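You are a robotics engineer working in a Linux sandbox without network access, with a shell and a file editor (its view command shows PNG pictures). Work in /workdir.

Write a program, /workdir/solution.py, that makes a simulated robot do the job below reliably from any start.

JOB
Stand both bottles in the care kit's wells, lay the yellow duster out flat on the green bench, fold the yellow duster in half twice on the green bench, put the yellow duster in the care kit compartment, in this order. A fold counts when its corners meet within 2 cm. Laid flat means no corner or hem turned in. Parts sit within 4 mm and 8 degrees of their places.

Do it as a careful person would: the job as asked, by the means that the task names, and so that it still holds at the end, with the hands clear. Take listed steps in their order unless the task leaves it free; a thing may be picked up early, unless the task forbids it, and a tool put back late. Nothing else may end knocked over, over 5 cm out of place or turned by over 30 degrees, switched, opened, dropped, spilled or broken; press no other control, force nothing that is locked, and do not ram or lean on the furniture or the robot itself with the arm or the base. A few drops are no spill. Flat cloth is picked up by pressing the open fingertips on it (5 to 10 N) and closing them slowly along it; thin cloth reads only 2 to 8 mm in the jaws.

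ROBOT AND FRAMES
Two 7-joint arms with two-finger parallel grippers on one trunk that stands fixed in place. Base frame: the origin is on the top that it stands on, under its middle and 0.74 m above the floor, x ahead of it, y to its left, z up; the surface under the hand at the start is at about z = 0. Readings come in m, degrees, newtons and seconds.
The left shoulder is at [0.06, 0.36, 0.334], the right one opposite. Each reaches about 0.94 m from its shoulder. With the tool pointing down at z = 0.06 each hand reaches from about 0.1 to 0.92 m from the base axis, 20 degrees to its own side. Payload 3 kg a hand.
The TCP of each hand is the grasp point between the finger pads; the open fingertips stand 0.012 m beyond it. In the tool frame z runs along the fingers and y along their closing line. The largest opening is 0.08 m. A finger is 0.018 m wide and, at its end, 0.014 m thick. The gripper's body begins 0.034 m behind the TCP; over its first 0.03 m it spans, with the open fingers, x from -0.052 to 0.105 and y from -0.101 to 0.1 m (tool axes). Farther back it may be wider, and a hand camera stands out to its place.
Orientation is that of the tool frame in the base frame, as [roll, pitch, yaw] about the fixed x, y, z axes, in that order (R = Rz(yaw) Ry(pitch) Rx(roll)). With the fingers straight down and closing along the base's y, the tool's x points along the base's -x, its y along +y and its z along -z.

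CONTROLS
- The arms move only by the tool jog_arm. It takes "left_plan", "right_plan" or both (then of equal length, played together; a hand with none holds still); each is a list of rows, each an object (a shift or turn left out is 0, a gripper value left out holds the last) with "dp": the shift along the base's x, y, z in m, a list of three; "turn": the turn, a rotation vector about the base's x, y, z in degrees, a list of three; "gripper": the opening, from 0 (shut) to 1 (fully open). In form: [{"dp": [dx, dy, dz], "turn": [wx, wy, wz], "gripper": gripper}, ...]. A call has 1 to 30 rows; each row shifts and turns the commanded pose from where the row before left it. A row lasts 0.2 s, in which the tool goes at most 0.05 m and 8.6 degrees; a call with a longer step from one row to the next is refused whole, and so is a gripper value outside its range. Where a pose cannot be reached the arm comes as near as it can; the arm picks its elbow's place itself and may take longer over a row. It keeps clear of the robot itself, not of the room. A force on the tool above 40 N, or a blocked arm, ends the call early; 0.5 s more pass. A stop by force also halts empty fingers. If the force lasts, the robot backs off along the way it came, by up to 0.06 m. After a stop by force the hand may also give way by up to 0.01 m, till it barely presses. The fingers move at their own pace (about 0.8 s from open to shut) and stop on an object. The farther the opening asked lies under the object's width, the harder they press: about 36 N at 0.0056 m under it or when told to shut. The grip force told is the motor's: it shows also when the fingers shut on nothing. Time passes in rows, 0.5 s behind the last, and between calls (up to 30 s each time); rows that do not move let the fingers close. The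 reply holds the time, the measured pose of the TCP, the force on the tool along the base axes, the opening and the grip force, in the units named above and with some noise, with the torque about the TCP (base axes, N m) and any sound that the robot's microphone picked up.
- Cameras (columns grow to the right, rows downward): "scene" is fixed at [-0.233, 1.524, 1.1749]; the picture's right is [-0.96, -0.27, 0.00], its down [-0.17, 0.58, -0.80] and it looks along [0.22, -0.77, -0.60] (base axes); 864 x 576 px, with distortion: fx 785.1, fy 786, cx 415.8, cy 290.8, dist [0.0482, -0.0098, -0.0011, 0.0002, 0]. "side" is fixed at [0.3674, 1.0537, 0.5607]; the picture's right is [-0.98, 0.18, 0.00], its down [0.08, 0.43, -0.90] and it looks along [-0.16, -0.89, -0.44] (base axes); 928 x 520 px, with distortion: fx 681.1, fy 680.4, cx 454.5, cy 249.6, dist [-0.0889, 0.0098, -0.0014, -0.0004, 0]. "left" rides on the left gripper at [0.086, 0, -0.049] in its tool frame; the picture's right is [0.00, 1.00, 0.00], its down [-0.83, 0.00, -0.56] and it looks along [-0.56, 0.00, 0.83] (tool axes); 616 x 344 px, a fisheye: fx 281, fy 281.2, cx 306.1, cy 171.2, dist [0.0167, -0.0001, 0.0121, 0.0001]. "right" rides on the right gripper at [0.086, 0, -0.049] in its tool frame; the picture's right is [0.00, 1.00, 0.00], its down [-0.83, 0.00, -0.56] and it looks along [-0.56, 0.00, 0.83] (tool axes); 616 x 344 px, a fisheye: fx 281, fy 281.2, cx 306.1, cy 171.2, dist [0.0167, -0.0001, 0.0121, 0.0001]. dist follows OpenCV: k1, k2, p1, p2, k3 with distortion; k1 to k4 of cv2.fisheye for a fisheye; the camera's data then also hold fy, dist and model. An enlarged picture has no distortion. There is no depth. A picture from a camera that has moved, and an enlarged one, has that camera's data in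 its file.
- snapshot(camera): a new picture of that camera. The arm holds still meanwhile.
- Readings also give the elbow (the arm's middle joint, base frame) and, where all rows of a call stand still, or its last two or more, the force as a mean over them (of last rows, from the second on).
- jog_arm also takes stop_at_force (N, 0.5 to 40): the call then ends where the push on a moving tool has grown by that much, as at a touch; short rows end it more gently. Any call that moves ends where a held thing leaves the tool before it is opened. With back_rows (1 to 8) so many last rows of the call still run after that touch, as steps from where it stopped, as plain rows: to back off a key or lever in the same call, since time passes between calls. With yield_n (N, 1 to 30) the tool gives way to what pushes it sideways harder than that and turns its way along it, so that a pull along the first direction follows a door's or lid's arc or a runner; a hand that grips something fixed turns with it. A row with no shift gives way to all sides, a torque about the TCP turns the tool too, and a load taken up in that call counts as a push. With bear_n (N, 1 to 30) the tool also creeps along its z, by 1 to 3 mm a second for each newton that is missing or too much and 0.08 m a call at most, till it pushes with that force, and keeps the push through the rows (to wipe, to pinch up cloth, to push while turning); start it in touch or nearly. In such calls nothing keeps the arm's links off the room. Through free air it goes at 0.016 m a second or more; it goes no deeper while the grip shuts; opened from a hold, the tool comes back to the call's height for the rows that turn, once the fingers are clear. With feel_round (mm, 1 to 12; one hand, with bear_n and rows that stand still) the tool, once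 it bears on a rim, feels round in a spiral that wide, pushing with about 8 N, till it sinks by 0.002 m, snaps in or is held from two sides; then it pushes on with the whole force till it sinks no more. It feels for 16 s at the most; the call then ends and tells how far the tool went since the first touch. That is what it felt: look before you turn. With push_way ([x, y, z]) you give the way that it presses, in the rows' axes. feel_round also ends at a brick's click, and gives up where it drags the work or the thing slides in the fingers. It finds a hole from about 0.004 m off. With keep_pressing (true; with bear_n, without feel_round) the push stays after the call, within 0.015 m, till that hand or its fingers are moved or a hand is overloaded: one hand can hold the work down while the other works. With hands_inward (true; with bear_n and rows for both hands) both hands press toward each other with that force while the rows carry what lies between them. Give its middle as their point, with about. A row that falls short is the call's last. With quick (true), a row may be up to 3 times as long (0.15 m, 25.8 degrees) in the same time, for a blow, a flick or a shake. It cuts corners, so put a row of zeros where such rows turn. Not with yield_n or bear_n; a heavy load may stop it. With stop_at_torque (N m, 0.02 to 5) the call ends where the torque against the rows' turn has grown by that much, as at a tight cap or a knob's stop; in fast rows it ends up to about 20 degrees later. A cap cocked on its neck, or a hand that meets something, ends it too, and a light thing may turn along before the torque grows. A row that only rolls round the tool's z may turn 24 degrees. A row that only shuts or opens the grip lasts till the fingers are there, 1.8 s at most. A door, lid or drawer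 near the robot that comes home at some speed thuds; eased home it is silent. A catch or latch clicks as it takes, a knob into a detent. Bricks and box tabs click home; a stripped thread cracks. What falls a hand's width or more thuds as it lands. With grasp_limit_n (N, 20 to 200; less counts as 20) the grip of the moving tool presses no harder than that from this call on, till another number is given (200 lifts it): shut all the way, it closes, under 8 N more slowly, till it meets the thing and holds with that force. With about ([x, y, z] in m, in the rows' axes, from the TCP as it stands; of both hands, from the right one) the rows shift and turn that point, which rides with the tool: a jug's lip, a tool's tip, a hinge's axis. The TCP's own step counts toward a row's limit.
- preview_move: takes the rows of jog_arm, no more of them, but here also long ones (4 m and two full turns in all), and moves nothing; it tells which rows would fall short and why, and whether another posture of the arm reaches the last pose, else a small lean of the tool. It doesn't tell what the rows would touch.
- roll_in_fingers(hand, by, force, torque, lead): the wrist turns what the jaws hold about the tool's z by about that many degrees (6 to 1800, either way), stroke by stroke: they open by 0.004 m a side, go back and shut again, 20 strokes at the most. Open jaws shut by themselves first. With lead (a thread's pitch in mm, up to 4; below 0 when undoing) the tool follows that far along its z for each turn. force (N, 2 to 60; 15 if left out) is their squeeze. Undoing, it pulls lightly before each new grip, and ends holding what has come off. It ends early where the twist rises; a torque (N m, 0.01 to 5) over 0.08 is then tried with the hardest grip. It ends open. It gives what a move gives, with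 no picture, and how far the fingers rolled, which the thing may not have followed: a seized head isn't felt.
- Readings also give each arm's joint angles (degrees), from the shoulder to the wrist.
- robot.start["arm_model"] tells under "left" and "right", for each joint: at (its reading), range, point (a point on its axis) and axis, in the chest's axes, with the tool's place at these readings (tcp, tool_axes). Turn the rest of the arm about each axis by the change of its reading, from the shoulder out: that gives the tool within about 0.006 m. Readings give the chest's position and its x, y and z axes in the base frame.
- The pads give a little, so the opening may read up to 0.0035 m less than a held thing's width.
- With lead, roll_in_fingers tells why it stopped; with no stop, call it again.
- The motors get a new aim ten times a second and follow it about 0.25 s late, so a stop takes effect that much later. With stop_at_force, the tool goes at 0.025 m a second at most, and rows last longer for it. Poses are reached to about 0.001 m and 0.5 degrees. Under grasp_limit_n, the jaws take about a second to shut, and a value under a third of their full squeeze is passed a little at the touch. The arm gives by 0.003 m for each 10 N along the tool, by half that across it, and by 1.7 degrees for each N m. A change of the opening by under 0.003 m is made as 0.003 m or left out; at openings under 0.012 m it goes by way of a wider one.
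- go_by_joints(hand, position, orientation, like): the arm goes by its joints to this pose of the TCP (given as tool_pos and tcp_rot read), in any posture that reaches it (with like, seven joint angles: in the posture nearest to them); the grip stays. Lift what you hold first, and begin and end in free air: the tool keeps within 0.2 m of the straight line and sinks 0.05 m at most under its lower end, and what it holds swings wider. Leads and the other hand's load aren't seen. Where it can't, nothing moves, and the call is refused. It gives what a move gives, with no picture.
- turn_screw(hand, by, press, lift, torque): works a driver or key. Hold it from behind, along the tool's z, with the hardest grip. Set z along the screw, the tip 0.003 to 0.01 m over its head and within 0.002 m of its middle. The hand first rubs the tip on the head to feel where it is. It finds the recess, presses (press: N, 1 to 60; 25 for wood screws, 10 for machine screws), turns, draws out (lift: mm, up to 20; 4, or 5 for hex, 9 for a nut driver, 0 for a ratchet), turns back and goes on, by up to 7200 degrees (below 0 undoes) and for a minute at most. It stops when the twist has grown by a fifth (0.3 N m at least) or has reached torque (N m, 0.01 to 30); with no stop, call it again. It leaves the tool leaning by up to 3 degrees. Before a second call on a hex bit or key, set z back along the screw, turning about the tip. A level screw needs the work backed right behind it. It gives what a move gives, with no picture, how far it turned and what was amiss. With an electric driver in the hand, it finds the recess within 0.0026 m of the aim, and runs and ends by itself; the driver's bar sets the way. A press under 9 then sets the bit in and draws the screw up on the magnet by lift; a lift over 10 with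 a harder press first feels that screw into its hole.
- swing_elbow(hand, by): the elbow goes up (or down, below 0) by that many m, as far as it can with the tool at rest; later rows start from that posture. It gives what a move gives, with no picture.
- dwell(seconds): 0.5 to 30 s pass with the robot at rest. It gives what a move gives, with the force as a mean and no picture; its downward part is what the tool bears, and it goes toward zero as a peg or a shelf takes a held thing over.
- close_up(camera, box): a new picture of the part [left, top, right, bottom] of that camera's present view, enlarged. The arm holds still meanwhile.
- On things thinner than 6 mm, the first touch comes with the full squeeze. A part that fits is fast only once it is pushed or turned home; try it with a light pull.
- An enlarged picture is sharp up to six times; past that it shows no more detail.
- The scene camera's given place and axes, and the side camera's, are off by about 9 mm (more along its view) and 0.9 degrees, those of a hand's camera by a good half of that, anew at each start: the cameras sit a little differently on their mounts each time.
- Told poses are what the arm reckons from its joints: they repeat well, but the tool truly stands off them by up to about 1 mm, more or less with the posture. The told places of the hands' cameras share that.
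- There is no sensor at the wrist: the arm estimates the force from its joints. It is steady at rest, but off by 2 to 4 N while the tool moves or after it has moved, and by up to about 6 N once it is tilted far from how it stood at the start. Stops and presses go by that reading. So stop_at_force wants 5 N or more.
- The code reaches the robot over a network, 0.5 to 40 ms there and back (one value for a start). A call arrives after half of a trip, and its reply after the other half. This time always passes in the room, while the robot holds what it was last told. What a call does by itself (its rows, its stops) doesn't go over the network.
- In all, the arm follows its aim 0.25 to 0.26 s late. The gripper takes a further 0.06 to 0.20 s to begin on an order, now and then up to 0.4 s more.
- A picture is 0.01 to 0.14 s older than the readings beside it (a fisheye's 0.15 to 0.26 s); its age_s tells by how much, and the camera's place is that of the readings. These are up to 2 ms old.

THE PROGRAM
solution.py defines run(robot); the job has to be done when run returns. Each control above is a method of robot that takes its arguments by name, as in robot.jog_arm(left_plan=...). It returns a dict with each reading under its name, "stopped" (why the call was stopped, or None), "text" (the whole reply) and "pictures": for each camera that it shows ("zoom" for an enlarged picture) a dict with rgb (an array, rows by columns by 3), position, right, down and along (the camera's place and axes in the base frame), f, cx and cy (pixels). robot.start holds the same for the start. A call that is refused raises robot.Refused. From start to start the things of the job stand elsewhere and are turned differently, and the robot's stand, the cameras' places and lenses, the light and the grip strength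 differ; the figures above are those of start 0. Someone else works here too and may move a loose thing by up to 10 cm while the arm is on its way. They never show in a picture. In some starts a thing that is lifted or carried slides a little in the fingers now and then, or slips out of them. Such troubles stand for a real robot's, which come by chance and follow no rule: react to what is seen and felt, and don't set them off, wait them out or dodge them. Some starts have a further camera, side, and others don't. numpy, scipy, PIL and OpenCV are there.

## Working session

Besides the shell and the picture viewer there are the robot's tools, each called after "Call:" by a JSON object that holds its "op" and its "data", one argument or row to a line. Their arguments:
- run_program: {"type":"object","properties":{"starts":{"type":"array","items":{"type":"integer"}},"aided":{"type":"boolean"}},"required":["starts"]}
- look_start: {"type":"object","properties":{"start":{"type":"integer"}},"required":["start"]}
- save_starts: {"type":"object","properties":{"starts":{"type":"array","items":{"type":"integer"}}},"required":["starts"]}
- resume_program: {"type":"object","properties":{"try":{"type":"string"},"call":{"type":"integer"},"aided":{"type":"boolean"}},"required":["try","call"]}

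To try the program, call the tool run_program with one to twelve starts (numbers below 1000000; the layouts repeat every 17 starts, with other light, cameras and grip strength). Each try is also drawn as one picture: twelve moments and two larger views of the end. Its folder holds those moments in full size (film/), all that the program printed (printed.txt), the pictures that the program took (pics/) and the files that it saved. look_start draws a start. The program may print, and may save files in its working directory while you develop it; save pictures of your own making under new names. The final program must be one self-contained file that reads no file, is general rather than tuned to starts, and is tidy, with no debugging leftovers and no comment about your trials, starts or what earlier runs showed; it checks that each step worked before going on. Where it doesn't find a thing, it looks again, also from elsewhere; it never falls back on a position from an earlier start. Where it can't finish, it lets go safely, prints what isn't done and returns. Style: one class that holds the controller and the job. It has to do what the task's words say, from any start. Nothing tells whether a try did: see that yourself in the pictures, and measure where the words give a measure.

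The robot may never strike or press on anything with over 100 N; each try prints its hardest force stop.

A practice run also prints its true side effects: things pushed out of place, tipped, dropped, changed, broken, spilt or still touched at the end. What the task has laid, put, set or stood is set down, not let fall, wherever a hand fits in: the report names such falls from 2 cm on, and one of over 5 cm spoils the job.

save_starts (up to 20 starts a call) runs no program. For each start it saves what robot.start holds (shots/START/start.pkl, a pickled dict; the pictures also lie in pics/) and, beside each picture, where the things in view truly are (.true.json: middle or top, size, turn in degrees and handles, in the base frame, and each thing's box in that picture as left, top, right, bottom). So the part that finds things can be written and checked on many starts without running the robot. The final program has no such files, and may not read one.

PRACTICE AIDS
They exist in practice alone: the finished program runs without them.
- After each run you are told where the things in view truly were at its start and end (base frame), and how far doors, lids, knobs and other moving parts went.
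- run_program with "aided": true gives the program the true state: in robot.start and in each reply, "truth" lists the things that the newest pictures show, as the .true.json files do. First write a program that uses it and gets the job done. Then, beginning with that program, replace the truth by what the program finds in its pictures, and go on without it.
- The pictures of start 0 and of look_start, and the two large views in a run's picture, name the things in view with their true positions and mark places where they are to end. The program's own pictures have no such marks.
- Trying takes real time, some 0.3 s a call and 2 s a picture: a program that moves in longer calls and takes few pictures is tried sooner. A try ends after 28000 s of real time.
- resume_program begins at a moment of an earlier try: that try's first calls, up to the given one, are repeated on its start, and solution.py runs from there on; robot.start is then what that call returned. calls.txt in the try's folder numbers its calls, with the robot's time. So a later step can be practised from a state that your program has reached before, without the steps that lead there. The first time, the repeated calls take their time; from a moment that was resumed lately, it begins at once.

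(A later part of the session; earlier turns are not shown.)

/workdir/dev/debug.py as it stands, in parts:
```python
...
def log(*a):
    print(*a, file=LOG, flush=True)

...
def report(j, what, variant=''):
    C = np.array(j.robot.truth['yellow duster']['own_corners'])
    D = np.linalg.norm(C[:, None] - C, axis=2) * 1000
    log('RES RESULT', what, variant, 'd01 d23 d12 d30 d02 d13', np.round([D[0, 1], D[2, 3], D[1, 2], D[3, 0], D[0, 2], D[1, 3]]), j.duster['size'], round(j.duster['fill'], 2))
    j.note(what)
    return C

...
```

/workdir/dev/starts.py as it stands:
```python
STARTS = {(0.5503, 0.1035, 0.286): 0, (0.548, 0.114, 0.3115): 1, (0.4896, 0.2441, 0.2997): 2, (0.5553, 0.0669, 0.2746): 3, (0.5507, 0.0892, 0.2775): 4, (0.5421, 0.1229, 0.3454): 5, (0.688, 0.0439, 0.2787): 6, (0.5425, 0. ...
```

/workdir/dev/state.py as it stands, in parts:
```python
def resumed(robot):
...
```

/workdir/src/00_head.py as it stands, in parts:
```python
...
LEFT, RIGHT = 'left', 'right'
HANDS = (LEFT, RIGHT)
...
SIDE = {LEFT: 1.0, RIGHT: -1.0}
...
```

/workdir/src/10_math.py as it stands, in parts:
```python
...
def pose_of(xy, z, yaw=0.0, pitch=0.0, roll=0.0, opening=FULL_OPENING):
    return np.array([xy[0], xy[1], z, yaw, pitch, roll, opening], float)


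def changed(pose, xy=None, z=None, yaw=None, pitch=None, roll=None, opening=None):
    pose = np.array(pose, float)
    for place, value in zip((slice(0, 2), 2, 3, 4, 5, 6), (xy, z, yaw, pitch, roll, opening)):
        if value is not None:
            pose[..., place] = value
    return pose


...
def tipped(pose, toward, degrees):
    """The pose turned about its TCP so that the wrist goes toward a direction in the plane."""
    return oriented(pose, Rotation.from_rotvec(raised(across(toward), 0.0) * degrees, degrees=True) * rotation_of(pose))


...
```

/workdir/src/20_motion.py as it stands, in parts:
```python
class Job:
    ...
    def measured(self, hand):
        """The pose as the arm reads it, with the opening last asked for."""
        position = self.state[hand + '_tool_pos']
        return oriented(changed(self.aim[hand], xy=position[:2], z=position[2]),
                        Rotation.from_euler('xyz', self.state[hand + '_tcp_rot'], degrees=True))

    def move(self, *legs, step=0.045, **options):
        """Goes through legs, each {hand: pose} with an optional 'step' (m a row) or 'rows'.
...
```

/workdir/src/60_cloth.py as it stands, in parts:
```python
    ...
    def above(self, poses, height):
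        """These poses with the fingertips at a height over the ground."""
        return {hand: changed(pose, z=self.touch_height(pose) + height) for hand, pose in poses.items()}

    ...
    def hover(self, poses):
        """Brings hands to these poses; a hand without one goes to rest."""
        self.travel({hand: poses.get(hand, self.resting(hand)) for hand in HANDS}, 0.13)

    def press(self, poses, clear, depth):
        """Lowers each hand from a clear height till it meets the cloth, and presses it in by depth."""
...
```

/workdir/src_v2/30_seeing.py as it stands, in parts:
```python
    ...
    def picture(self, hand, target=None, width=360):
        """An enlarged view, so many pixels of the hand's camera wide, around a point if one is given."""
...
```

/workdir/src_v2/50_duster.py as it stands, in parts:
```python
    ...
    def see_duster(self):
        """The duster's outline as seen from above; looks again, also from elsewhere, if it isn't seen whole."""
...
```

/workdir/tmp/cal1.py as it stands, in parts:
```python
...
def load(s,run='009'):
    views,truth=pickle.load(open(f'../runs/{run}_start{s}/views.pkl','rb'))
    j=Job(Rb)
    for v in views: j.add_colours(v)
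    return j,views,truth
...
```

```bash
cd /workdir; cat dev/debug.py dev/e_study.py dev/e_study_f2.py dev/state.py dev/build.sh dev/e_flat.py dev/e_fold.py; cat dev/lg.py dev/mont.py dev/seq.py
```

```text
# ======================= development only =======================
import time, pickle
np.set_printoptions(precision=3, suppress=True, linewidth=220)
LOG = open('log.txt', 'w')
def log(*a):
    print(*a, file=LOG, flush=True)

class TimeUp(Exception): pass
class Spy:
    def __init__(self, robot):
        self.last = 0; self.r = robot; self.start = robot.start; self.Refused = robot.Refused
        self.t0 = time.time(); self.n = 0; self.truth = {}; self.note(robot.start)
        self.id = STARTS.get(tuple(robot.start['left_tool_pos']), -1)
    def note(self, s):
        for t in s.get('truth') or []:
            was = self.truth.get(t['name'])
            if was and 'duster' not in t['name'] and 'centre' in t and np.linalg.norm(np.subtract(t['centre'], was['centre'])) > 0.003:
                log('RES MOVED', t['name'], was['centre'], t['centre'], t.get('tilt'))
            self.truth[t['name']] = t
            if t['name'] == 'yellow duster' and t['own_corners'] != getattr(self, 'last', 0) and s.get('pictures'):
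                self.last = t['own_corners']
                C = np.array(t['own_corners'])
                log('   truth', t['own_corners'], 'open', t['lies_open'], 'top', t['top_z'], 'sides', np.linalg.norm(C - np.roll(C, -1, 0), axis=1))
    def __getattr__(self, name):
        f = getattr(self.r, name)
        def call(**kw):
            s = f(**kw); self.n += 1
            head = f"  #{self.n} {name} rt={time.time()-self.t0:.0f} t={s.get('clock')}"
            if name == 'jog_arm':
                extra = [l for l in s['text'].split('\n') if not l.startswith(('clock', 'left_', 'right_', 'chest', 'left joints', 'right joints', 'stop'))]
                for h in HANDS:
                    if h + '_plan' in kw:
                        head += f" | {h[0]}{len(kw[h+'_plan'])} {s[h+'_tool_pos']} F={s[h+'_wrist_force']} o={s[h+'_opening']} g={s[h+'_finger_force']}"
                if s['stopped'] or extra: head += f"\n  !! {s['stopped']} {extra} q={s['left_joint angles']} {s['right_joint angles']}"
            log(head); self.note(s)
            return s
        return call

LIMIT = 1700
def note(self, what, poses=None, cost=0):
    duster = self.duster
    if time.time() - self.robot.t0 > LIMIT and what in ('hang', 'tips', 'hem', 'corners', 'frame'): raise TimeUp
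    self.count = getattr(self, 'count', 0) + 1
    v = duster['view']; mid = duster['middle']; cell = 0.001; o = mid - 0.24
    im = np.clip(top_view(v, v['rgb'], o, (480, 480), cell, 0.002), 0, 255).astype(np.uint8)[..., ::-1].copy()
    px = lambda p: tuple(int(round(t)) for t in ((np.asarray(p)[:2] - o) / cell)[::-1])
    T = self.robot.truth.get('yellow duster')
    if T:
        for c in T['own_corners']: cv2.circle(im, px(c), 5, (0, 0, 255), 1, cv2.LINE_AA)
    for h, p in (poses or {}).items():
        u = heading(p[3] + 90) * p[6] / 2
        cv2.line(im, px(p[:2] - u), px(p[:2] + u), (255, 0, 0) if h == LEFT else (255, 0, 255), 2, cv2.LINE_AA)
    cv2.putText(im, f"{self.robot.id}.{self.count} {what} a={duster['area']:.2f} T={T['lies_open'] if T else '-'}", (3, 470), 0, 0.8, (255, 255, 255), 2, cv2.LINE_AA)
    cv2.imwrite(f'n{self.count:02d}.jpg', im)
    log('RES note', self.count, what, round(cost, 1), round(duster['area'], 3), T['lies_open'] if T else '', 'call', self.robot.n, 'rt', round(time.time() - self.robot.t0))
    keep = {k: v[k] for k in v if k not in ('red', 'blue', 'light', 'bench', 'yellow', 'smooth')}
    pickle.dump(dict(view=keep, truth=T, kit=self.kit, bottles=self.bottles, walls=self.walls, room=None if self.room is None else self.room.astype(np.float16), err=self.camera_error, bench=self.bench_colour, aim=self.aim, call=self.robot.n), open(f'n{self.count:02d}.pkl', 'wb'))
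Job.note = note

def peek(j, tag, forward, save=True):
    if not getattr(j, 'peeking', False): return
    j.move({h: j.aim[h] for h in HANDS}, {'rows': 1})
    j.peeks = getattr(j, 'peeks', 0) + 1
    out = []
    for h in HANDS:
        p = j.measured(h)
        if p[2] > 0.299 and j.rests(h): continue
        v = j.picture(h, p[:3] - [0, 0, 0.012], 280)
        if save: cv2.imwrite(f'p{j.peeks:03d}{h[0]}_{tag}.jpg', cv2.resize(v['rgb'][..., ::-1], (480, round(480 * v['rgb'].shape[0] / v['rgb'].shape[1])), interpolation=cv2.INTER_AREA))
        C = np.array(j.robot.truth['yellow duster']['own_corners'])
        text = h[0] + f" o={j.state[h+'_opening']}"
        for k in range(4):
            d = C[k] - p[:3]
            if np.linalg.norm(d) < 0.1: text += f" c{k}({1000*d[:2]@forward:.0f},{1000*d[:2]@across(forward):.0f},{1000*d[2]+12:.0f})"
        out.append(text)
    log('RES peek', j.peeks, tag, ' | '.join(out))
Job.peek = peek

def report(j, what, variant=''):
    C = np.array(j.robot.truth['yellow duster']['own_corners'])
    D = np.linalg.norm(C[:, None] - C, axis=2) * 1000
    log('RES RESULT', what, variant, 'd01 d23 d12 d30 d02 d13', np.round([D[0, 1], D[2, 3], D[1, 2], D[3, 0], D[0, 2], D[1, 3]]), j.duster['size'], round(j.duster['fill'], 2))
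    j.note(what)
    return C

def glance(j, tag):
    if not getattr(j, 'peeking', False): return
    j.peeks = getattr(j, 'peeks', 0) + 1
    hands = [h for h in HANDS if not j.rests(h)]
    mid = np.mean([j.aim[h][:3] for h in hands], axis=0); mid[2] = mid[2] / 2 + 0.01
    for cam in ('scene',):
        if not hasattr(j, 'fixed'):
            j.fixed = j.robot.snapshot(camera=cam)['pictures'][cam]
        c = j.fixed
        p = pixels_of(dict(c, place=np.array(c['position']), axes=np.array([c['right'], c['down'], c['along']]).T), mid)
        r = 0.2 * c['f'] / np.linalg.norm(mid - c['position'])
        p = np.clip(p, r + 1, np.array(c['rgb'].shape[1::-1]) - r - 1)
        v = j.robot.close_up(camera=cam, box=[int(p[0] - r), int(p[1] - 0.75 * r), int(p[0] + r), int(p[1] + 0.75 * r)])['pictures']['zoom']
        cv2.imwrite(f'g{j.peeks:03d}_{tag}.jpg', cv2.resize(v['rgb'][..., ::-1], (480, 360), interpolation=cv2.INTER_AREA))
    log('RES glance', j.peeks, tag, j.robot.truth['yellow duster']['own_corners'], [j.state[h + '_opening'] for h in hands], [j.aim[h][:3] for h in hands])
Job.glance = glance
def variant():
    import os, re
    return int(re.search(r'(\d+)_start', os.getcwd()).group(1)) if re.search(r'(\d+)_start', os.getcwd()) else 0

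def side(j, tag, save=True, hand=RIGHT, width=300, back=0.0):
    j.peeks = getattr(j, 'peeks', 0) + 1
    j.move({h: j.aim[h] for h in HANDS})
    p = j.measured(hand); q = p[:3].copy(); q[2] = 0.025; q[0] -= back; q[1] -= 0.015
    v = j.picture(hand, q, width)
    if save: cv2.imwrite(f'g{j.peeks:03d}_{tag}.jpg', v['rgb'][..., ::-1])
    C = np.array(j.robot.truth['yellow duster']['own_corners'])
    D = np.linalg.norm(C[:, None] - C, axis=2).max()
    log('RES side', tag, np.round((C - [p[0], p[1], 0]) * 1000).astype(int).tolist(), round(D * 1000), p[:3], [j.state[h + '_opening'] for h in HANDS], round(time.time() - j.robot.t0))

def run(robot):
    j = resumed(robot); j.peeking = False
    d = j.see_duster()
    inset, w, O = 0.025, 0.074, {LEFT: 0.005, RIGHT: 0.007}
    f = d['frame']; x = f[:, 0].mean(); y0, y1 = np.sort(f[:, 1])[:2].mean(), np.sort(f[:, 1])[2:].mean(); L = d['size'][1]
    poses = {LEFT: pose_of((x, y1 - 0.016), 0.014, -90, -18, 0, w), RIGHT: pose_of((x, y0 + inset), 0.014, 90, -18, 0, w)}
    j.hover(j.above(poses, 0.05))
    pressed = j.press(poses, 0.016, 0.003)
    j.move({h: changed(p, opening=O[h]) for h, p in pressed.items()}, {'rows': 4})
    side(j, 'pinched', False)
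    Lh = (L - w) / 2 + 0.016
    F = np.array([1.0, 0])
    def at(dx, z, tip=27, tilt=0.0, dy=0.0):
        shrink = 0.5 * (0.122 - np.sqrt(0.122 ** 2 - tilt ** 2))
        return {h: tipped(changed(p, xy=p[:2] + [dx, dy - SIDE[h] * shrink], z=z + (tilt if h == RIGHT else 0) - min(tilt, 0), opening=O[h]), F, tip) for h, p in poses.items()}
    j.move(at(0, 0.04, 5), at(-0.005, 0.09, 15), at(-0.03, Lh + 0.02, 27), {**at(-0.15, Lh + 0.02, 27), 'step': 0.02}, at(-0.15, Lh + 0.012, 27), step=0.012)
    side(j, 'hang', width=200)
    for dx, dz in ((-0.11, 0.002), (-0.07, -0.007), (-0.035, -0.014), (-0.005, -0.024), (0.025, -0.048)):
        j.move(at(dx, Lh + dz), step=0.02); side(j, f'z{round(dz*1000)}', width=200, back=0.02)
    j.move(at(0.065, 0.048), {**at(0.078, 0.038), 'step': 0.01}, step=0.024); side(j, 'laid', back=0.08)
    for name, tilt, step in (('tilt15', 0.015, 0.024), ('tilt30', 0.03, 0.024), ('tilt-15', -0.015, 0.024), ('tilt45', 0.045, 0.024), ('tilt30fast', 0.03, 0.045), ('plain', 0, 0.024)):
        j.move(at(0.03, 0.1), at(-0.04, Lh + 0.025), at(-0.15, Lh + 0.025, tilt=tilt), at(-0.15, Lh + 0.012, tilt=tilt), {'rows': 2}, step=0.03)
        side(j, name + '_hang', False)
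        low = Lh - 0.018 - abs(tilt)
        j.move(at(-0.015, low, tilt=tilt), at(0.02, low - 0.027, tilt=tilt * 0.7), at(0.065, 0.048), {**at(0.078, 0.038), 'step': 0.01}, step=step)
        side(j, name, back=0.08)

def variant():
    import os, re
    return int(re.search(r'(\d+)_start', os.getcwd()).group(1)) if re.search(r'(\d+)_start', os.getcwd()) else 0

def side(j, tag, save=True, hand=RIGHT):
    j.peeks = getattr(j, 'peeks', 0) + 1
    j.move({h: j.aim[h] for h in HANDS}, {'rows': 1})
    p = j.measured(hand); q = p[:3].copy(); q[2] = q[2] / 2 if q[2] > 0.05 else 0.01
    v = j.picture(hand, q, 330)
    if save: cv2.imwrite(f'g{j.peeks:03d}_{tag}.jpg', v['rgb'][..., ::-1])
    C = np.array(j.robot.truth['yellow duster']['own_corners'])
    D = np.linalg.norm(C[:, None] - C, axis=2).max()
    log('RES side', tag, np.round((C - [p[0], p[1], 0]) * 1000).astype(int).tolist(), round(D * 1000), p[:3], [j.state[h + '_opening'] for h in HANDS], [np.round(j.state[h + '_joint angles'])[[2, 4, 5]] for h in HANDS], round(time.time() - j.robot.t0))

def run(robot):
    j = resumed(robot); j.peeking = False
    V = [dict(w=0.074, o=0.0075, i=0.025, step=0.047, tip=27), dict(w=0.074, o=0.0075, i=0.025, step=0.024, tip=27), dict(w=0.076, o=0.007, i=0.023, step=0.047, tip=12)][(variant() - 41) % 3]
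    log('RES variant', V)
    d = j.see_duster()
    inset, w = V['i'], V['w']
    f = d['frame']; x = f[:, 0].mean(); y0, y1 = np.sort(f[:, 1])[:2].mean(), np.sort(f[:, 1])[2:].mean(); L = d['size'][1]
    poses = {LEFT: pose_of((x, y1 - 0.016), 0.014, -90, -18, 0, w), RIGHT: pose_of((x, y0 + inset), 0.014, 90, -18, 0, w)}
    j.hover(j.above(poses, 0.05))
    pressed = j.press(poses, 0.016, 0.003)
    j.move({h: changed(p, opening=V['o']) for h, p in pressed.items()}, {'rows': 4})
    side(j, 'pinched')
    Lh = (L - w) / 2 + 0.016
    F = np.array([1.0, 0])
    def at(dx, z, tip=V['tip']):
        return {h: tipped(changed(p, xy=p[:2] + [dx, 0], z=z, opening=V['o']), F, tip) for h, p in poses.items()}
    j.move(at(0, 0.04, 5), at(-0.005, 0.09, 15), at(-0.03, Lh + 0.02, 27), {**at(-0.15, Lh + 0.02, 27), 'step': 0.02}, at(-0.15, Lh + 0.012, 27), step=0.012)
    side(j, 'hang')
    j.move(at(-0.015, Lh - 0.018), at(0.02, Lh - 0.045), at(0.065, 0.048, 27), {**at(0.078, 0.038, 27), 'step': 0.01}, step=V['step'])
    side(j, 'laid')
    ends = {h: j.aim[h] for h in HANDS}
    j.move({h: changed(p, opening=0.024) for h, p in ends.items()}, {'rows': 2},
           {**{h: changed(p, xy=p[:2] + F * 0.045, z=p[2], opening=0.024) for h, p in ends.items()}, 'step': 0.01})
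    side(j, 'opened')
    j.move({h: tipped(changed(j.aim[h], z=0.12), F, -10) for h in HANDS})
    j.duster_place = np.array([x + 0.04, (y0 + y1) / 2])
    j.see_duster()
    report(j, 'F2')

def resumed(robot):
    import zlib, base64
    S = pickle.loads(zlib.decompress(base64.b64decode("eJzt3X9sE9cdAHA752B+NsBYxbqKCxNdo05Q2NYJodKX4mhesZK1rGio7Rry48KZOXbwD6UJ0DMbIWTcxo88VmDThES7LV0VNq1a9wNhq9M2Rjs2oBMgoHVaMQZdV6OxkpYQ73747HN857uz70yWfr9/RD6/976f9+69u7NDuIs69lb/xibEZlzDEt/0hjF7pz/S3tG1qLElEKQWtUd8YW9TMNjUhdnpjUGqJeAPhYORljDux2ylUBOzTn+rWKUfe2w92GVvxr14Fa7x2D1ED6Yr2crWcFcHxTepaFuK+7aLpQRrfxA3NDSsTHEh/PDYwri5zzW3d/DC93cGTiNXdd2rB58eij009Uz/jTda45grZp3NgXDYR4Uw3+VZXZTPF+isDnh91eL7mHbQTr4b9BSpExXcxqw+18yDB77zZn3Fn9H7oQ8vrtyTiPHp3CjcPeQenLNxG2Y/0Ul7w1R1R8DnDdHa6aZeP/l+3YnX0IGrD11ZveedsekibGVnk88XwnQFOynU0uRrCnJ7gL4jdx/Qs/P3gGvypC17XTt8lxHextWi76MXuib//r81T+189VJMeIvrrKMtSCn0rv7Y4R4BiSyR7+hNSjt6xbHDNggICAgICAgICAgICAgICAgICAgICAgICAgICIiPedhTqYSZ+VLpiMrec6ZSwyakdqbGREJWWJVKjZhgkGONpPkGAsMcg7TIkC/WIg2nEQMVZ5DJ3O08Q56U0W845DlHc8uYQkZKv0Hm5IwXNlLZMrsBA0XlXctpReQRsj4QBgwmkdNsZ35e5cVbZcTIbaYR2YWFDBiyZqS2kV0UjBEj2wxpG5lJ56dcr2GXrRVGhxFN1yWMGVIzm1Z+PuLpuk4DBpFtZtdjJIozEtmX+o0qY4a0ePOu3kohVSb5jVG1rLnhNGhIK92gITXTcQhmdw8yYMiumMYNnfMhM0g9htR1xoBBZpshPYZ0xOYMStuQmjEGDHvOoDRC1jV9RlSoS+gx7HnNdB3m0lnBqW2QCs10HebSga7DYFSbacawrJMFDaVmug4PaS0ho8aIwv5TjVHZjihk2NWbaUc020kDhryZdsRtmfVhxJA1045kdu6MGAmb7ikXEyNtY2yfR2x6z1Z8xDN9NGLwE6Kb4JY6WYwxrPcIzI1CRlEJwbDM0H0sgFEWgwRDt4HAGFcGA4ZuwyTidhtmXaIKGYz1hmnDKGAw1hvmDUPdQGDoNkgwxpVh1gc4MMwxynG+AkO/ofuXL2CUxdD5e1wwJpCh8qn9VhmMBJoYRpw002BumxEt4hps2CjiPGbYKOKbqLqBbqPBgJEXJBglGnFTDeWTxkQxEqYe57fPGC7is4Th31+Zev0ox+/IJoph3pcDMP5fjImydskyGEwZDNOIj4HBgAEGGGCAkQnTCDDAAAMMMMAAAwwwwAADDDDAAAMMMMAAAwwwwBifxkT529rb+Pe7YIABBhhggAEGGGCAAQYYYIABBhhggAEGGGCAAQYYYIABBhhggFE+Q7yrkaXGqPiv8JYaSfHON5YaUfF/yltp8LmdFhv8swoIi43hdBorDeGpPYy1RoJPg6w14mUwonwasgxGlbWGkMZpqTFaNoMowdhFahkjJRojx2z23gLll2OSYS/a0KrBT0OJhvhsL0b1ZoojfOphKU9xRlSoMVf1BtPD/HkqY6SKMTIPtiJVKiT4c0j6QWZMcUbmGX4FDLJEI/MsQrUbVcX5otKMhJYR5YvStZBFho0/h2SMotZVXMMYlRukdQZRohHVMPi1bZeMqgIGM04MlXsyCceoZDgLrKtSDemJnoUMdSJrqNwja7hcBkpm6pTBKG3t6jHsJa6rgsawOYbKusoxbBYeH6R0JbPmfJVrMKUZKuMQklZJqYszMtdBtfu75RioKCPzmUHNiJZuZBqp3W8vLjfI0gzbqO3LG95SMaRTSKmGymB4g5SMKhMMhf+ZkDDbUKgpGlGx2GmNkTTdYPIqjMgNorjP7VoGnxVZbKQEI26tEZUZdjMMhQoJ3khYayRlhs2aY5C/EuoxGL2G0olxVPZlzbapdEPxBC83ZpZuKF5wo5wxrJK5CINUqhI310DKBjn+jdyHWysaUV2G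YlMxchuTCjU+4JeCtqHUNB3JnIqO/Ar828SYakqh/Blw9OapVU/GNXpzVkwQz8s5NireGrzx5k+nPVz7sEN8w54/BDGEg3Du1n8ssTlW2NDLP6vTzK0e935vczKqVFBXSlYICAgICAgICAiICRc4jJtZggoG8WZcwzp8VFsY0w7a6bH1YHpKL16Fazx2zyRuY1afa/G1525M83rXxK7c/MnvqB0L0dTE8WV0d3fs0g9nTu75ZzBGJ4YW/HX6VvSfNT94ZuD4kzEhe2XQu44ulPW5P3Ze8D1xd+yuR7779V+da4n95fyyfS/6liPi7P3uhvrHUe2K2td/GepGmz5567F987YJWSNsZTPlb6H5btN1+bkJbuMOtqLti7hvu/geQc9uaGhYyX/tEH54bFyaPtf0jsgDRxPJ1UfnHeiv5TPTnlKy7bpefXTtC91HHfv31or9JJq87Wq9dKbzLtXKu3R98p0rM++5gDrmDLqHup9Hvf+2HTqx+CzKnc1ltdKrjUK9l5HaiHi5g8sr1k4gvvacwTOxLwhxekzeBYp5I6yjpak9JFs5/KvJHYGQN+wN+BVmnNA73rlbHH/YuaRzCNXt8F2+OfALVL91xlcP47+jwiuKz9/DtV7ouvvdt7+0Mib2OYlGBq6dqm+uFdejozXQqdY5vvGi1PxbH0Suoj2vMV+Jba5HDzac3P3U6FCabvIF/OsKtJZqSzssnU2k7W3YXbthl1DAVrQ8w22F5u/n4gC31cVtUW1CcLuI39rQL8wG12NvSGm4DtGsPhVodJ741G4kDvuuWPSV2m+9/aft0na65+2BVsqHWWebN0RTXRTmxrKOagxhNzr+9ANo03u7WSK4rhnXr7HX0xUeohdHpB2tZ1r5sd/qvX7+zJbT6MW1j6+69+DF2EfPrj8S7n/D0KQ9kZm0ps+vXnzfwNf0Tdorzcy55V1X0zO9FvGT4PpI76RJtdNzFk1nE2j6R+Nxyl5f/+yH5z9zkn5JNl0RtsLbij0z2MpwMBKmxePS39TOtZvRRfl8gc7q1kgoTAUxO6mF8oeDFP4GrnGjc/uF8bjRweb6U9cGRtxorfiCYp0tgaCfCob4ikLdE+fu7P1cxXQ3OvLebjr48/lutI3ffuS3VE5x7IUtkxZcvP/TbhTuHnIPztkoFg8dj397tn+fO/Zjx9z+8JH1bvRoWhKLuZc3L7dzycXRuRH70uQln73SRVHcmAIdjd048xY7jVsQjWO7N/Ruz7xfP/Yvd+xQWMgxBjjBZf3bpbVc8Q2hp2OLi+09xU7xealQY6CD8nNdTBw6M3V5x/ORyKL/AaeUccU=")))
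    spy = Spy(robot); spy.id = S['id']
    spy.start = dict(robot.start, pictures={h: dict(c, rgb=np.zeros(c['rgb'], np.uint8)) for h, c in S['cams'].items()})
    j = Job(spy)
    j.kit, j.bottles, j.walls, j.camera_error, j.bench_colour, j.aim = S['kit'], S['bottles'], S['walls'], S['err'], S['bench'], S['aim']
    j.free = np.unpackbits(S['free'])[:450 * 800].reshape(450, 800) > 0
    j.room = cv2.distanceTransform(j.free.astype(np.uint8), cv2.DIST_L2, 5) * MAP_CELL
    j.duster_place = np.mean(S['truth']['own_corners'], axis=0)[:2]
    return j
#!/bin/bash
# build.sh [experiment.py ...]
cd /workdir
if [ -z "$1" ]; then cat src/*.py > solution.py; else cat $(ls src/*.py | grep -v 99_) dev/starts.py dev/debug.py "$@" > solution.py; fi
python3 -c "import ast;ast.parse(open('solution.py').read())" && wc -l solution.py

VARIANTS = [dict(mode=m, w=w, b=b, c=c, rz=rz, ro=ro, sweep=sw, press=0.0015, known=False) for m, w, b, c, rz, ro, sw in [
    ('along', 0.036, 0.005, 0.009, 0.005, 0.03, 0.0), ('along', 0.036, 0.005, 0.009, 0.0005, 0.04, 0.0), ('along', 0.036, 0.005, 0.009, 0.003, 0.03, 0.04),
    ('across', 0.03, 0.003, 0.009, 0.005, 0.03, 0.0), ('across', 0.03, 0.003, 0.009, 0.003, 0.03, 0.04), ('diag', 0.034, 0.005, 0.0, 0.003, 0.03, 0.04)]]
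def run(robot):
    j = Job(Spy(robot)); j.trailing = None
    j.V = VARIANTS[[0, 1, 2, 3, 4, 5, 6, 7, 9, 11, 14, 15].index(j.robot.id) % 6]; log('RES variant', j.V)
    j.survey()
    for name in BOTTLES:
        j.stow_bottle(name)
    near = np.array([0.36, 0.28])
    for k in range(7):
        d = j.see_duster(near)
        j.map_bench([d['view']])
        if k == 6 or time.time() - j.robot.t0 > 700: break
        near = j.open_up(d)
    j.note(d, 'end')
import random
def finish(j, d, rng):
    j.V = V = dict(delta=(rng.choice([0, 0.005, 0.01]), rng.choice([0, 0.005])), w=(0.044, rng.choice([0.044, 0.056]), rng.choice([0.05, 0.06])), side=rng.choice([0.018, 0.028]), mode=rng.choice(['corner', 'edge']))
    log('RES V', V)
    j.peeking = True
    j.fold(d, (90, 270), 1, [0.01] * 4); d = j.see_duster(); C = report(j, 'F1', V['delta'][0])[:, :2]
    D = np.sort(np.linalg.norm(C[:, None] - C, axis=2), axis=1)[:, 1]
    if not (0.11 < d['size'][0] < 0.2 and d['size'][1] > 0.25) or D.max() > 0.03: return False
    asides = []
    for k, p in enumerate(d['frame']):
        near = C[np.linalg.norm(C - p, axis=1) < 0.06]
        short = min((d['frame'][(k + 1) % 4] - p, d['frame'][k - 1] - p), key=np.linalg.norm)
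        asides.append(V['side'] if not len(near) else 0.011 + ((near - p) @ unit(short)).max())
    j.fold(d, (0, 180), 2, asides); d = j.see_duster(); C = report(j, 'F2', (V['delta'][1], V['w'][1], V['side']))
    if not d['size'][1] < 0.21 or np.ptp(C[:, :2], axis=0).max() > 0.04: return False
    j.put_away(d, int(np.argmin(np.linalg.norm(d['frame'] - C[:, :2].mean(axis=0), axis=1))), V['mode'])
    d = j.see_duster(); report(j, 'PUT', (V['mode'], V['w'][2]))
    return True

def run(robot):
    j = Job(Spy(robot))
    rng = random.Random(j.robot.id + 200)
    j.survey()
    for name in BOTTLES:
        try: j.stow_bottle(name)
        except Trouble as t: log('RES trouble', t)
    while time.time() - j.robot.t0 < LIMIT:
        try:
            j.peeking = False
            d = j.lay_flat()
            j.note('FLAT')
            if finish(j, d, rng): break
        except TimeUp:
            break
        except Trouble as t:
            log('RES trouble', t)
            j.drop_cloth()
            j.raise_elbows()
import sys,re,glob
pat=sys.argv[2] if len(sys.argv)>2 else 'RES|!!'
for f in sorted(glob.glob(sys.argv[1]+'/log.txt')):
    print('===',f.split('/')[1])
    for l in open(f):
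        if 'changed by as much' in l: continue
        if re.search(pat,l):
            l=l.rstrip().replace('; the commanded pose is now the measured one','').replace(' (the readings are from after the stop)','').replace('out of reach, approached as far as the arm can','OOR').replace('the force on the tool passed its limit at','F>').replace('array','').replace('stopped in ','')
            l=re.sub(r'\s+',' ',l)
            print(l[:int(sys.argv[3]) if len(sys.argv)>3 else 220])
import sys, glob, cv2, numpy as np, os
def mont(files, out='/workdir/tmp/a.png', cols=3, w=520, h=None, labels=None):
    ims = []
    for i, f in enumerate(files):
        im = cv2.imread(f) if isinstance(f, str) else f
        s = w / im.shape[1]
        if h: s = min(s, h / im.shape[0])
        im = cv2.resize(im, None, fx=s, fy=s, interpolation=cv2.INTER_AREA if s < 1 else cv2.INTER_CUBIC)
        lab = labels[i] if labels else ((f.split('/')[-3] if 'runs' in f and f.count('/') >= 3 else f.split('/')[-2])[-12:] + ' ' + os.path.basename(f)[:-4] if isinstance(f, str) else '')
        cv2.putText(im, lab, (3, 14), 0, 0.45, (255, 255, 255), 1, cv2.LINE_AA)
        ims.append(im)
    rows = []
    for i in range(0, len(ims), cols):
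        r = ims[i:i + cols]; H = max(m.shape[0] for m in r)
        row = np.zeros((H, w * cols, 3), np.uint8)
        for j, m in enumerate(r): row[:m.shape[0], j * w:j * w + m.shape[1]] = m[:, :w]
        rows.append(row)
    cv2.imwrite(out, np.vstack(rows))
if __name__ == '__main__':
    a = sys.argv[1:]
    cols, w = int(a[0]), int(a[1])
    mont([f for g in a[2:] for f in sorted(glob.glob(g))], cols=cols, w=w, h=w)
import sys,re,glob
for f in sorted(glob.glob(sys.argv[1]+'/log.txt'),key=lambda f:int(re.search(r'start(\d+)',f)[1])):
    out=[]
    for l in open(f):
        w=l.split()
        if l.startswith('RES note'): out.append(f"{w[3][:4]}:{w[6] if w[6]!='call' else w[5]}")
        elif l.startswith('RES trouble'): 
            t='!'+' '.join(w[2:])[:40]
            if not out or out[-1]!=t: out.append(t)
        elif 'left the tool' in l: out.append('SLIP')
    print(f.split('/')[1][4:],' '.join(out)[:int(sys.argv[2]) if len(sys.argv)>2 else 420])
```

```bash
cd /workdir; cp dev/e_study.py dev/e_study_land.py; cat > dev/e_study.py <<'EOF'

def variant():
    import os, re
    return int(re.search(r'(\d+)_start', os.getcwd()).group(1)) if re.search(r'(\d+)_start', os.getcwd()) else 0

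def side(j, tag, save=True, hands=(RIGHT,), width=150, z=None):
    j.peeks = getattr(j, 'peeks', 0) + 1
    j.move({h: j.aim[h] for h in HANDS}, {'rows': 1})
    for hand in hands:
        p = j.measured(hand); q = p[:3].copy(); q[2] = q[2] - 0.012 if z is None else z
        v = j.picture(hand, q, width)
        if save: cv2.imwrite(f'g{j.peeks:03d}{hand[0]}_{tag}.jpg', v['rgb'][..., ::-1])
    p = j.measured(RIGHT)
    C = np.array(j.robot.truth['yellow duster']['own_corners'])
    D = np.linalg.norm(C[:, None] - C, axis=2).max()
    log('RES side', tag, np.round((C - [p[0], p[1], 0]) * 1000).astype(int).tolist(), round(D * 1000), p[:3], [j.state[h + '_opening'] for h in HANDS], round(time.time() - j.robot.t0))
    return C

def run(robot):
    j = resumed(robot); j.peeking = False
    V = [dict(w=0.034, inset=-0.001, roll=5), dict(w=0.034, inset=0.003, roll=0), dict(w=0.022, inset=-0.001, roll=6)][(variant() - 47) % 3]
    log('RES variant', V)
    d = j.see_duster()
    C = np.array(j.robot.truth['yellow duster']['own_corners'])
    O = d['outline']; f = d['frame']; y1 = np.sort(f[:, 1])[2:].mean()
    near, far = C[C[:, 0] < 0.4], C[C[:, 0] > 0.4]
    log('RES corners', near, far, f)
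    F = np.array([1.0, 0]); w = V['w']
    band = O[(O[:, 1] > y1 - 0.035) & (O[:, 1] < y1 - 0.01)]
    ends = {RIGHT: np.array([near[:, 0].min() - 0.001, near[:, 1].max() + 0.011]), LEFT: np.array([band[:, 0].min() + 0.001, y1 - 0.018])}
    goal = {RIGHT: np.array([far[:, 0].mean(), far[:, 1].mean() + 0.011]), LEFT: np.array([band[:, 0].max() - 0.002, y1 - 0.018])}
    up = {h: pose_of(ends[h] + F * (w / 2 + V['inset']), 0.014, -90 * SIDE[h], -18, 0, w) for h in HANDS}
    poses = {h: tipped(p, -F, V['roll']) for h, p in up.items()}
    j.hover(j.above(poses, 0.05))
    pressed = j.press(poses, 0.016, 0.002)
    side(j, 'pressed')
    j.move({h: changed(p, opening=w / 2) for h, p in pressed.items()}, {'rows': 1})
    side(j, 'half')
    j.move({h: changed(p, opening=0) for h, p in pressed.items()}, {'rows': 2})
    side(j, 'pinched', hands=HANDS)
    def at(share, z, tip, dx=0.0, opening=0.0):
        return {h: tipped(changed(p, xy=p[:2] + (goal[h] - p[:2]) * share + F * dx, z=z, opening=opening), F, tip) for h, p in up.items()}
    j.move(at(0.03, 0.05, 0), step=0.012)
    side(j, 'lifted', hands=HANDS)
    j.move(at(0.15, 0.1, 0), at(0.4, 0.125, -10), at(0.7, 0.1, -20), at(1, 0.05, -22, -0.035), at(1, 0.036, -22, -0.028), step=0.025)
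    side(j, 'laid', hands=HANDS)
    j.move(at(1, 0.036, -22, -0.02, 0.02), {'rows': 2})
    side(j, 'opened', hands=HANDS)
    j.move(at(1, 0.033, -15, 0.0, 0.04), step=0.008)
    side(j, 'sweep1')
    j.move(at(1, 0.033, -15, 0.03, 0.04), step=0.008)
    side(j, 'sweep2', hands=HANDS, width=220)
    j.move(at(0.9, 0.12, 0, 0, 0.04))
    j.duster_place = np.array([0.48, 0.035])
    j.see_duster()
    report(j, 'F2')
EOF
dev/build.sh dev/state.py dev/e_study.py
```

```text
1528 solution.py
```

Call:
{"op": "resume_program", "data": {
  "try": "022_start13",
  "call": 202,
  "aided": true
}}

```text
start 13: the program crashed; ended at 360 s after 3 calls; force stops 0; side effects: none; picture: runs/047_start13/film.png
truly, at the start (base frame, m): wooden care kit middle [0.302, -0.543, 0.015], turned -167.0 degrees; white polish bottle middle [0.425, -0.246, 0.057], turned 151.0 degrees; yellow oil bottle middle [0.258, -0.317, 0.049], turned -66.0 degrees; yellow duster middle [0.426, 0.201, 0.023], its own corners [[0.376, 0.192, 0.001], [0.466, 0.11, 0.001], [0.397, 0.157, 0.022], [0.382, 0.324, 0.001]], 18% lying open; green bench top [0.338, -0.09, 0.0], turned 90.0 degrees; care kit compartment top [0.333, -0.536, 0.005], turned -167.0 degrees; hand brush middle [0.67, -0.11, 0.039], turned -86.0 degrees; small enamel tin middle [0.675, 0.3, 0.036], turned -120.0 degrees; wood stain tin middle [0.66, 0.41, 0.059], turned -80.0 degrees
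truly, at the end (base frame, m): wooden care kit middle [0.304, -0.544, 0.015], turned -167.0 degrees; white polish bottle middle [0.217, -0.612, 0.062], turned 151.0 degrees; yellow oil bottle middle [0.196, -0.52, 0.054], turned -76.0 degrees; yellow duster middle [0.4, 0.032, 0.002], its own corners [[0.56, -0.038, 0.001], [0.242, -0.039, 0.001], [0.241, -0.042, 0.005], [0.556, -0.043, 0.001]], 52% lying open; green bench top [0.338, -0.09, 0.0], turned 90.0 degrees; care kit compartment top [0.335, -0.537, 0.005], turned -167.0 degrees; hand brush middle [0.67, -0.11, 0.039], turned -86.0 degrees
Traceback (most recent call last):
  File "solution.py", line 1506, in run
    j.hover(j.above(poses, 0.05))
    ~~~~~~~^^^^^^^^^^^^^^^^^^^^^^
  File "solution.py", line 1047, in hover
    self.travel({hand: poses.get(hand, self.resting(hand)) for hand in HANDS}, 0.13)
    ~~~~~~~~~~~^^^^^^^^^^^^^^^^^^^^^^^^^^^^^^^^^^^^^^^^^^^^^^^^^^^^^^^^^^^^^^^^^^^^^
  File "solution.py", line 421, in travel
    raise Trouble('a move fell short: ' + str(self.state['stopped'] or 'out of reach'))
<run_path>.Trouble: a move fell short: stopped in row 10 (right hand): the arm was blocked; the commanded pose is now the measured one
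```

```bash
cd /workdir; cat runs/047_start13/log.txt | cut -c1-420; cat runs/047_start13/calls.txt | tail -5 | cut -c1-600
```

```text
   truth [[0.56, -0.038, 0.001], [0.242, -0.039, 0.001], [0.241, -0.042, 0.005], [0.556, -0.043, 0.001]] open 0.52 top 0.014 sides [0.318 0.005 0.315 0.006]
RES variant {'w': 0.034, 'inset': -0.001, 'roll': 5}
  #1 jog_arm rt=1 t=355.2 | l3 [0.4384, -0.0412, 0.3785] F=[-0.1, 2.7, 1.2] o=0.0798 g=0.0 | r3 [0.5002, -0.3706, 0.3015] F=[-1.2, -0.9, 1.0] o=0.0798 g=0.2
  #2 close_up rt=3 t=None
RES corners [[ 0.242 -0.039  0.001]
 [ 0.241 -0.042  0.005]] [[ 0.56  -0.038  0.001]
 [ 0.556 -0.043  0.001]] [[ 0.238 -0.048]
 [ 0.561 -0.048]
 [ 0.561  0.115]
 [ 0.238  0.115]]
  #3 jog_arm rt=8 t=359.8 | l20 [0.3318, 0.0384, 0.2352] F=[0.4, -0.7, 0.4] o=0.0343 g=0.0 | r20 [0.4439, -0.257, 0.3158] F=[1.1, -2.4, -1.3] o=0.034 g=0.0
  !! stopped in row 10 (right hand): the arm was blocked; the commanded pose is now the measured one ['the right forearm leant on something, up to 32 N'] q=[13.1, -16.7, 38.1, 149.0, 10.5, 45.1, -10.3] [81.0, -53.4, -58.0, 145.3, -45.4, 73.1, -1.5]
201 354.0 s jog_arm
202 354.0 s close_up
203 355.2 s jog_arm
204 355.2 s close_up
205 359.8 s jog_arm
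```

```bash
cd /workdir; python3 -c "
import pickle
s=pickle.load(open('shots/0/start.pkl','rb'))
import pprint
pprint.pprint(s['arm_model']['right'],width=200)
print([k for k in s])
print(s['right_joint angles'],s['right_elbow'],s['right_tool_pos'])
"; grep -h "RES unwind" runs/017*/log.txt | head -5 | cut -c1-330; grep -h -B1 -A1 "go_by_joints" runs/017_start0/log.txt | head -8 | cut -c1-120; cat dev/fake.py; grep -rh "fall short" runs/*/log.txt | head -5 | cut -c1-500
```

```text
{'at': [-0.47, -16.19, 0.28, 142.95, 0.09, 53.21, -0.3],
 'axis': [[0.0, 0.0, 1.0], [0.0083, 1.0, 0.0], [-0.2789, 0.0023, 0.9603], [0.0035, 1.0, -0.0014], [0.8011, -0.0037, -0.5985], [0.0044, 1.0, -0.0002], [0.0005, -0.0002, -1.0]],
 'point': [[0.06, -0.36, 0.0], [0.06, -0.36, 0.0], [-0.0281, -0.3593, 0.3035], [0.0511, -0.3595, 0.3265], [0.4081, -0.361, 0.1628], [0.4081, -0.361, 0.1628], [0.4962, -0.3614, 0.0558]],
 'range': [[-164.0, 164.0], [-99.0, 99.0], [-164.0, 164.0], [6.0, 174.0], [-164.0, 164.0], [-33.0, 179.0], [-209.0, 119.0]],
 'slides': [False, False, False, False, False, False, False],
 'tcp': [0.4962, -0.3614, -0.0442],
 'tool_axes': [[-1.0, -0.0009, -0.0005], [-0.0009, 1.0, -0.0002], [0.0005, -0.0002, -1.0]]}
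['stopped', 'text', 'clock', 'left_tool_pos', 'left_tcp_rot', 'left_wrist_force', 'left_torque', 'left_opening', 'left_finger_force', 'left_joint angles', 'left_elbow', 'right_tool_pos', 'right_tcp_rot', 'right_wrist_force', 'right_torque', 'right_opening', 'right_finger_force', 'right_joint angles', 'right_elbow', 'chest position', 'chest axes', 'pictures', 'arm_model']
[-0.5, -16.2, 0.3, 143.0, 0.1, 53.2, -0.3] [0.051, -0.3599, 0.661] [0.4963, -0.3611, 0.2897]
"""a kinematic stand-in for the robot: replays a picture, to catch slips of the pen offline"""
import sys,os,pickle,numpy as np
from scipy.spatial.transform import Rotation
class Fake:
    Refused=Exception
    def __init__(s,start):
        s.start=start; s.s={k:v for k,v in start.items() if k!='pictures'}; s.rows=0
    def jog_arm(s,**kw):
        st=dict(s.s); st['stopped']=None; st['text']='clock'
        for h in ('left','right'):
            if h+'_plan' in kw:
                assert 1<=len(kw[h+'_plan'])<=30
                p=np.array(st[h+'_tool_pos']); r=Rotation.from_euler('xyz',st[h+'_tcp_rot'],degrees=True)
                for row in kw[h+'_plan']:
                    assert np.linalg.norm(row['dp'])<=0.05 and np.linalg.norm(row['turn'])<=8.6,row
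                    p=p+row['dp']; r=Rotation.from_rotvec(row['turn'],degrees=True)*r
                    st[h+'_opening']=max(row['gripper']*0.08,0.002)
                st[h+'_tool_pos']=p.round(4).tolist(); st[h+'_tcp_rot']=r.as_euler('xyz',degrees=True).tolist(); n=len(kw[h+'_plan'])
        st['clock']+=0.2*n+0.5; s.s=st
        return st
RES preview 2.6 {'stopped': None, 'text': 'right hand would fall short: row 2, 3 (row 2: the arm would meet the other arm; short by 0.675 m and 0.0 degrees; another posture of the arm reaches the last pose)', 'right hand would fall short': 'row 2, 3 (row 2: the arm would meet the other arm; short by 0.675 m and 0.0 degrees; another posture of the arm reaches the last pose)', 'truth': [{'name': 'wooden care kit', 'centre': [0.304, -0.544, 0.015], 'size': [0.27, 0.21, 0.03], 'yaw': -167.0, 'tilt':
```

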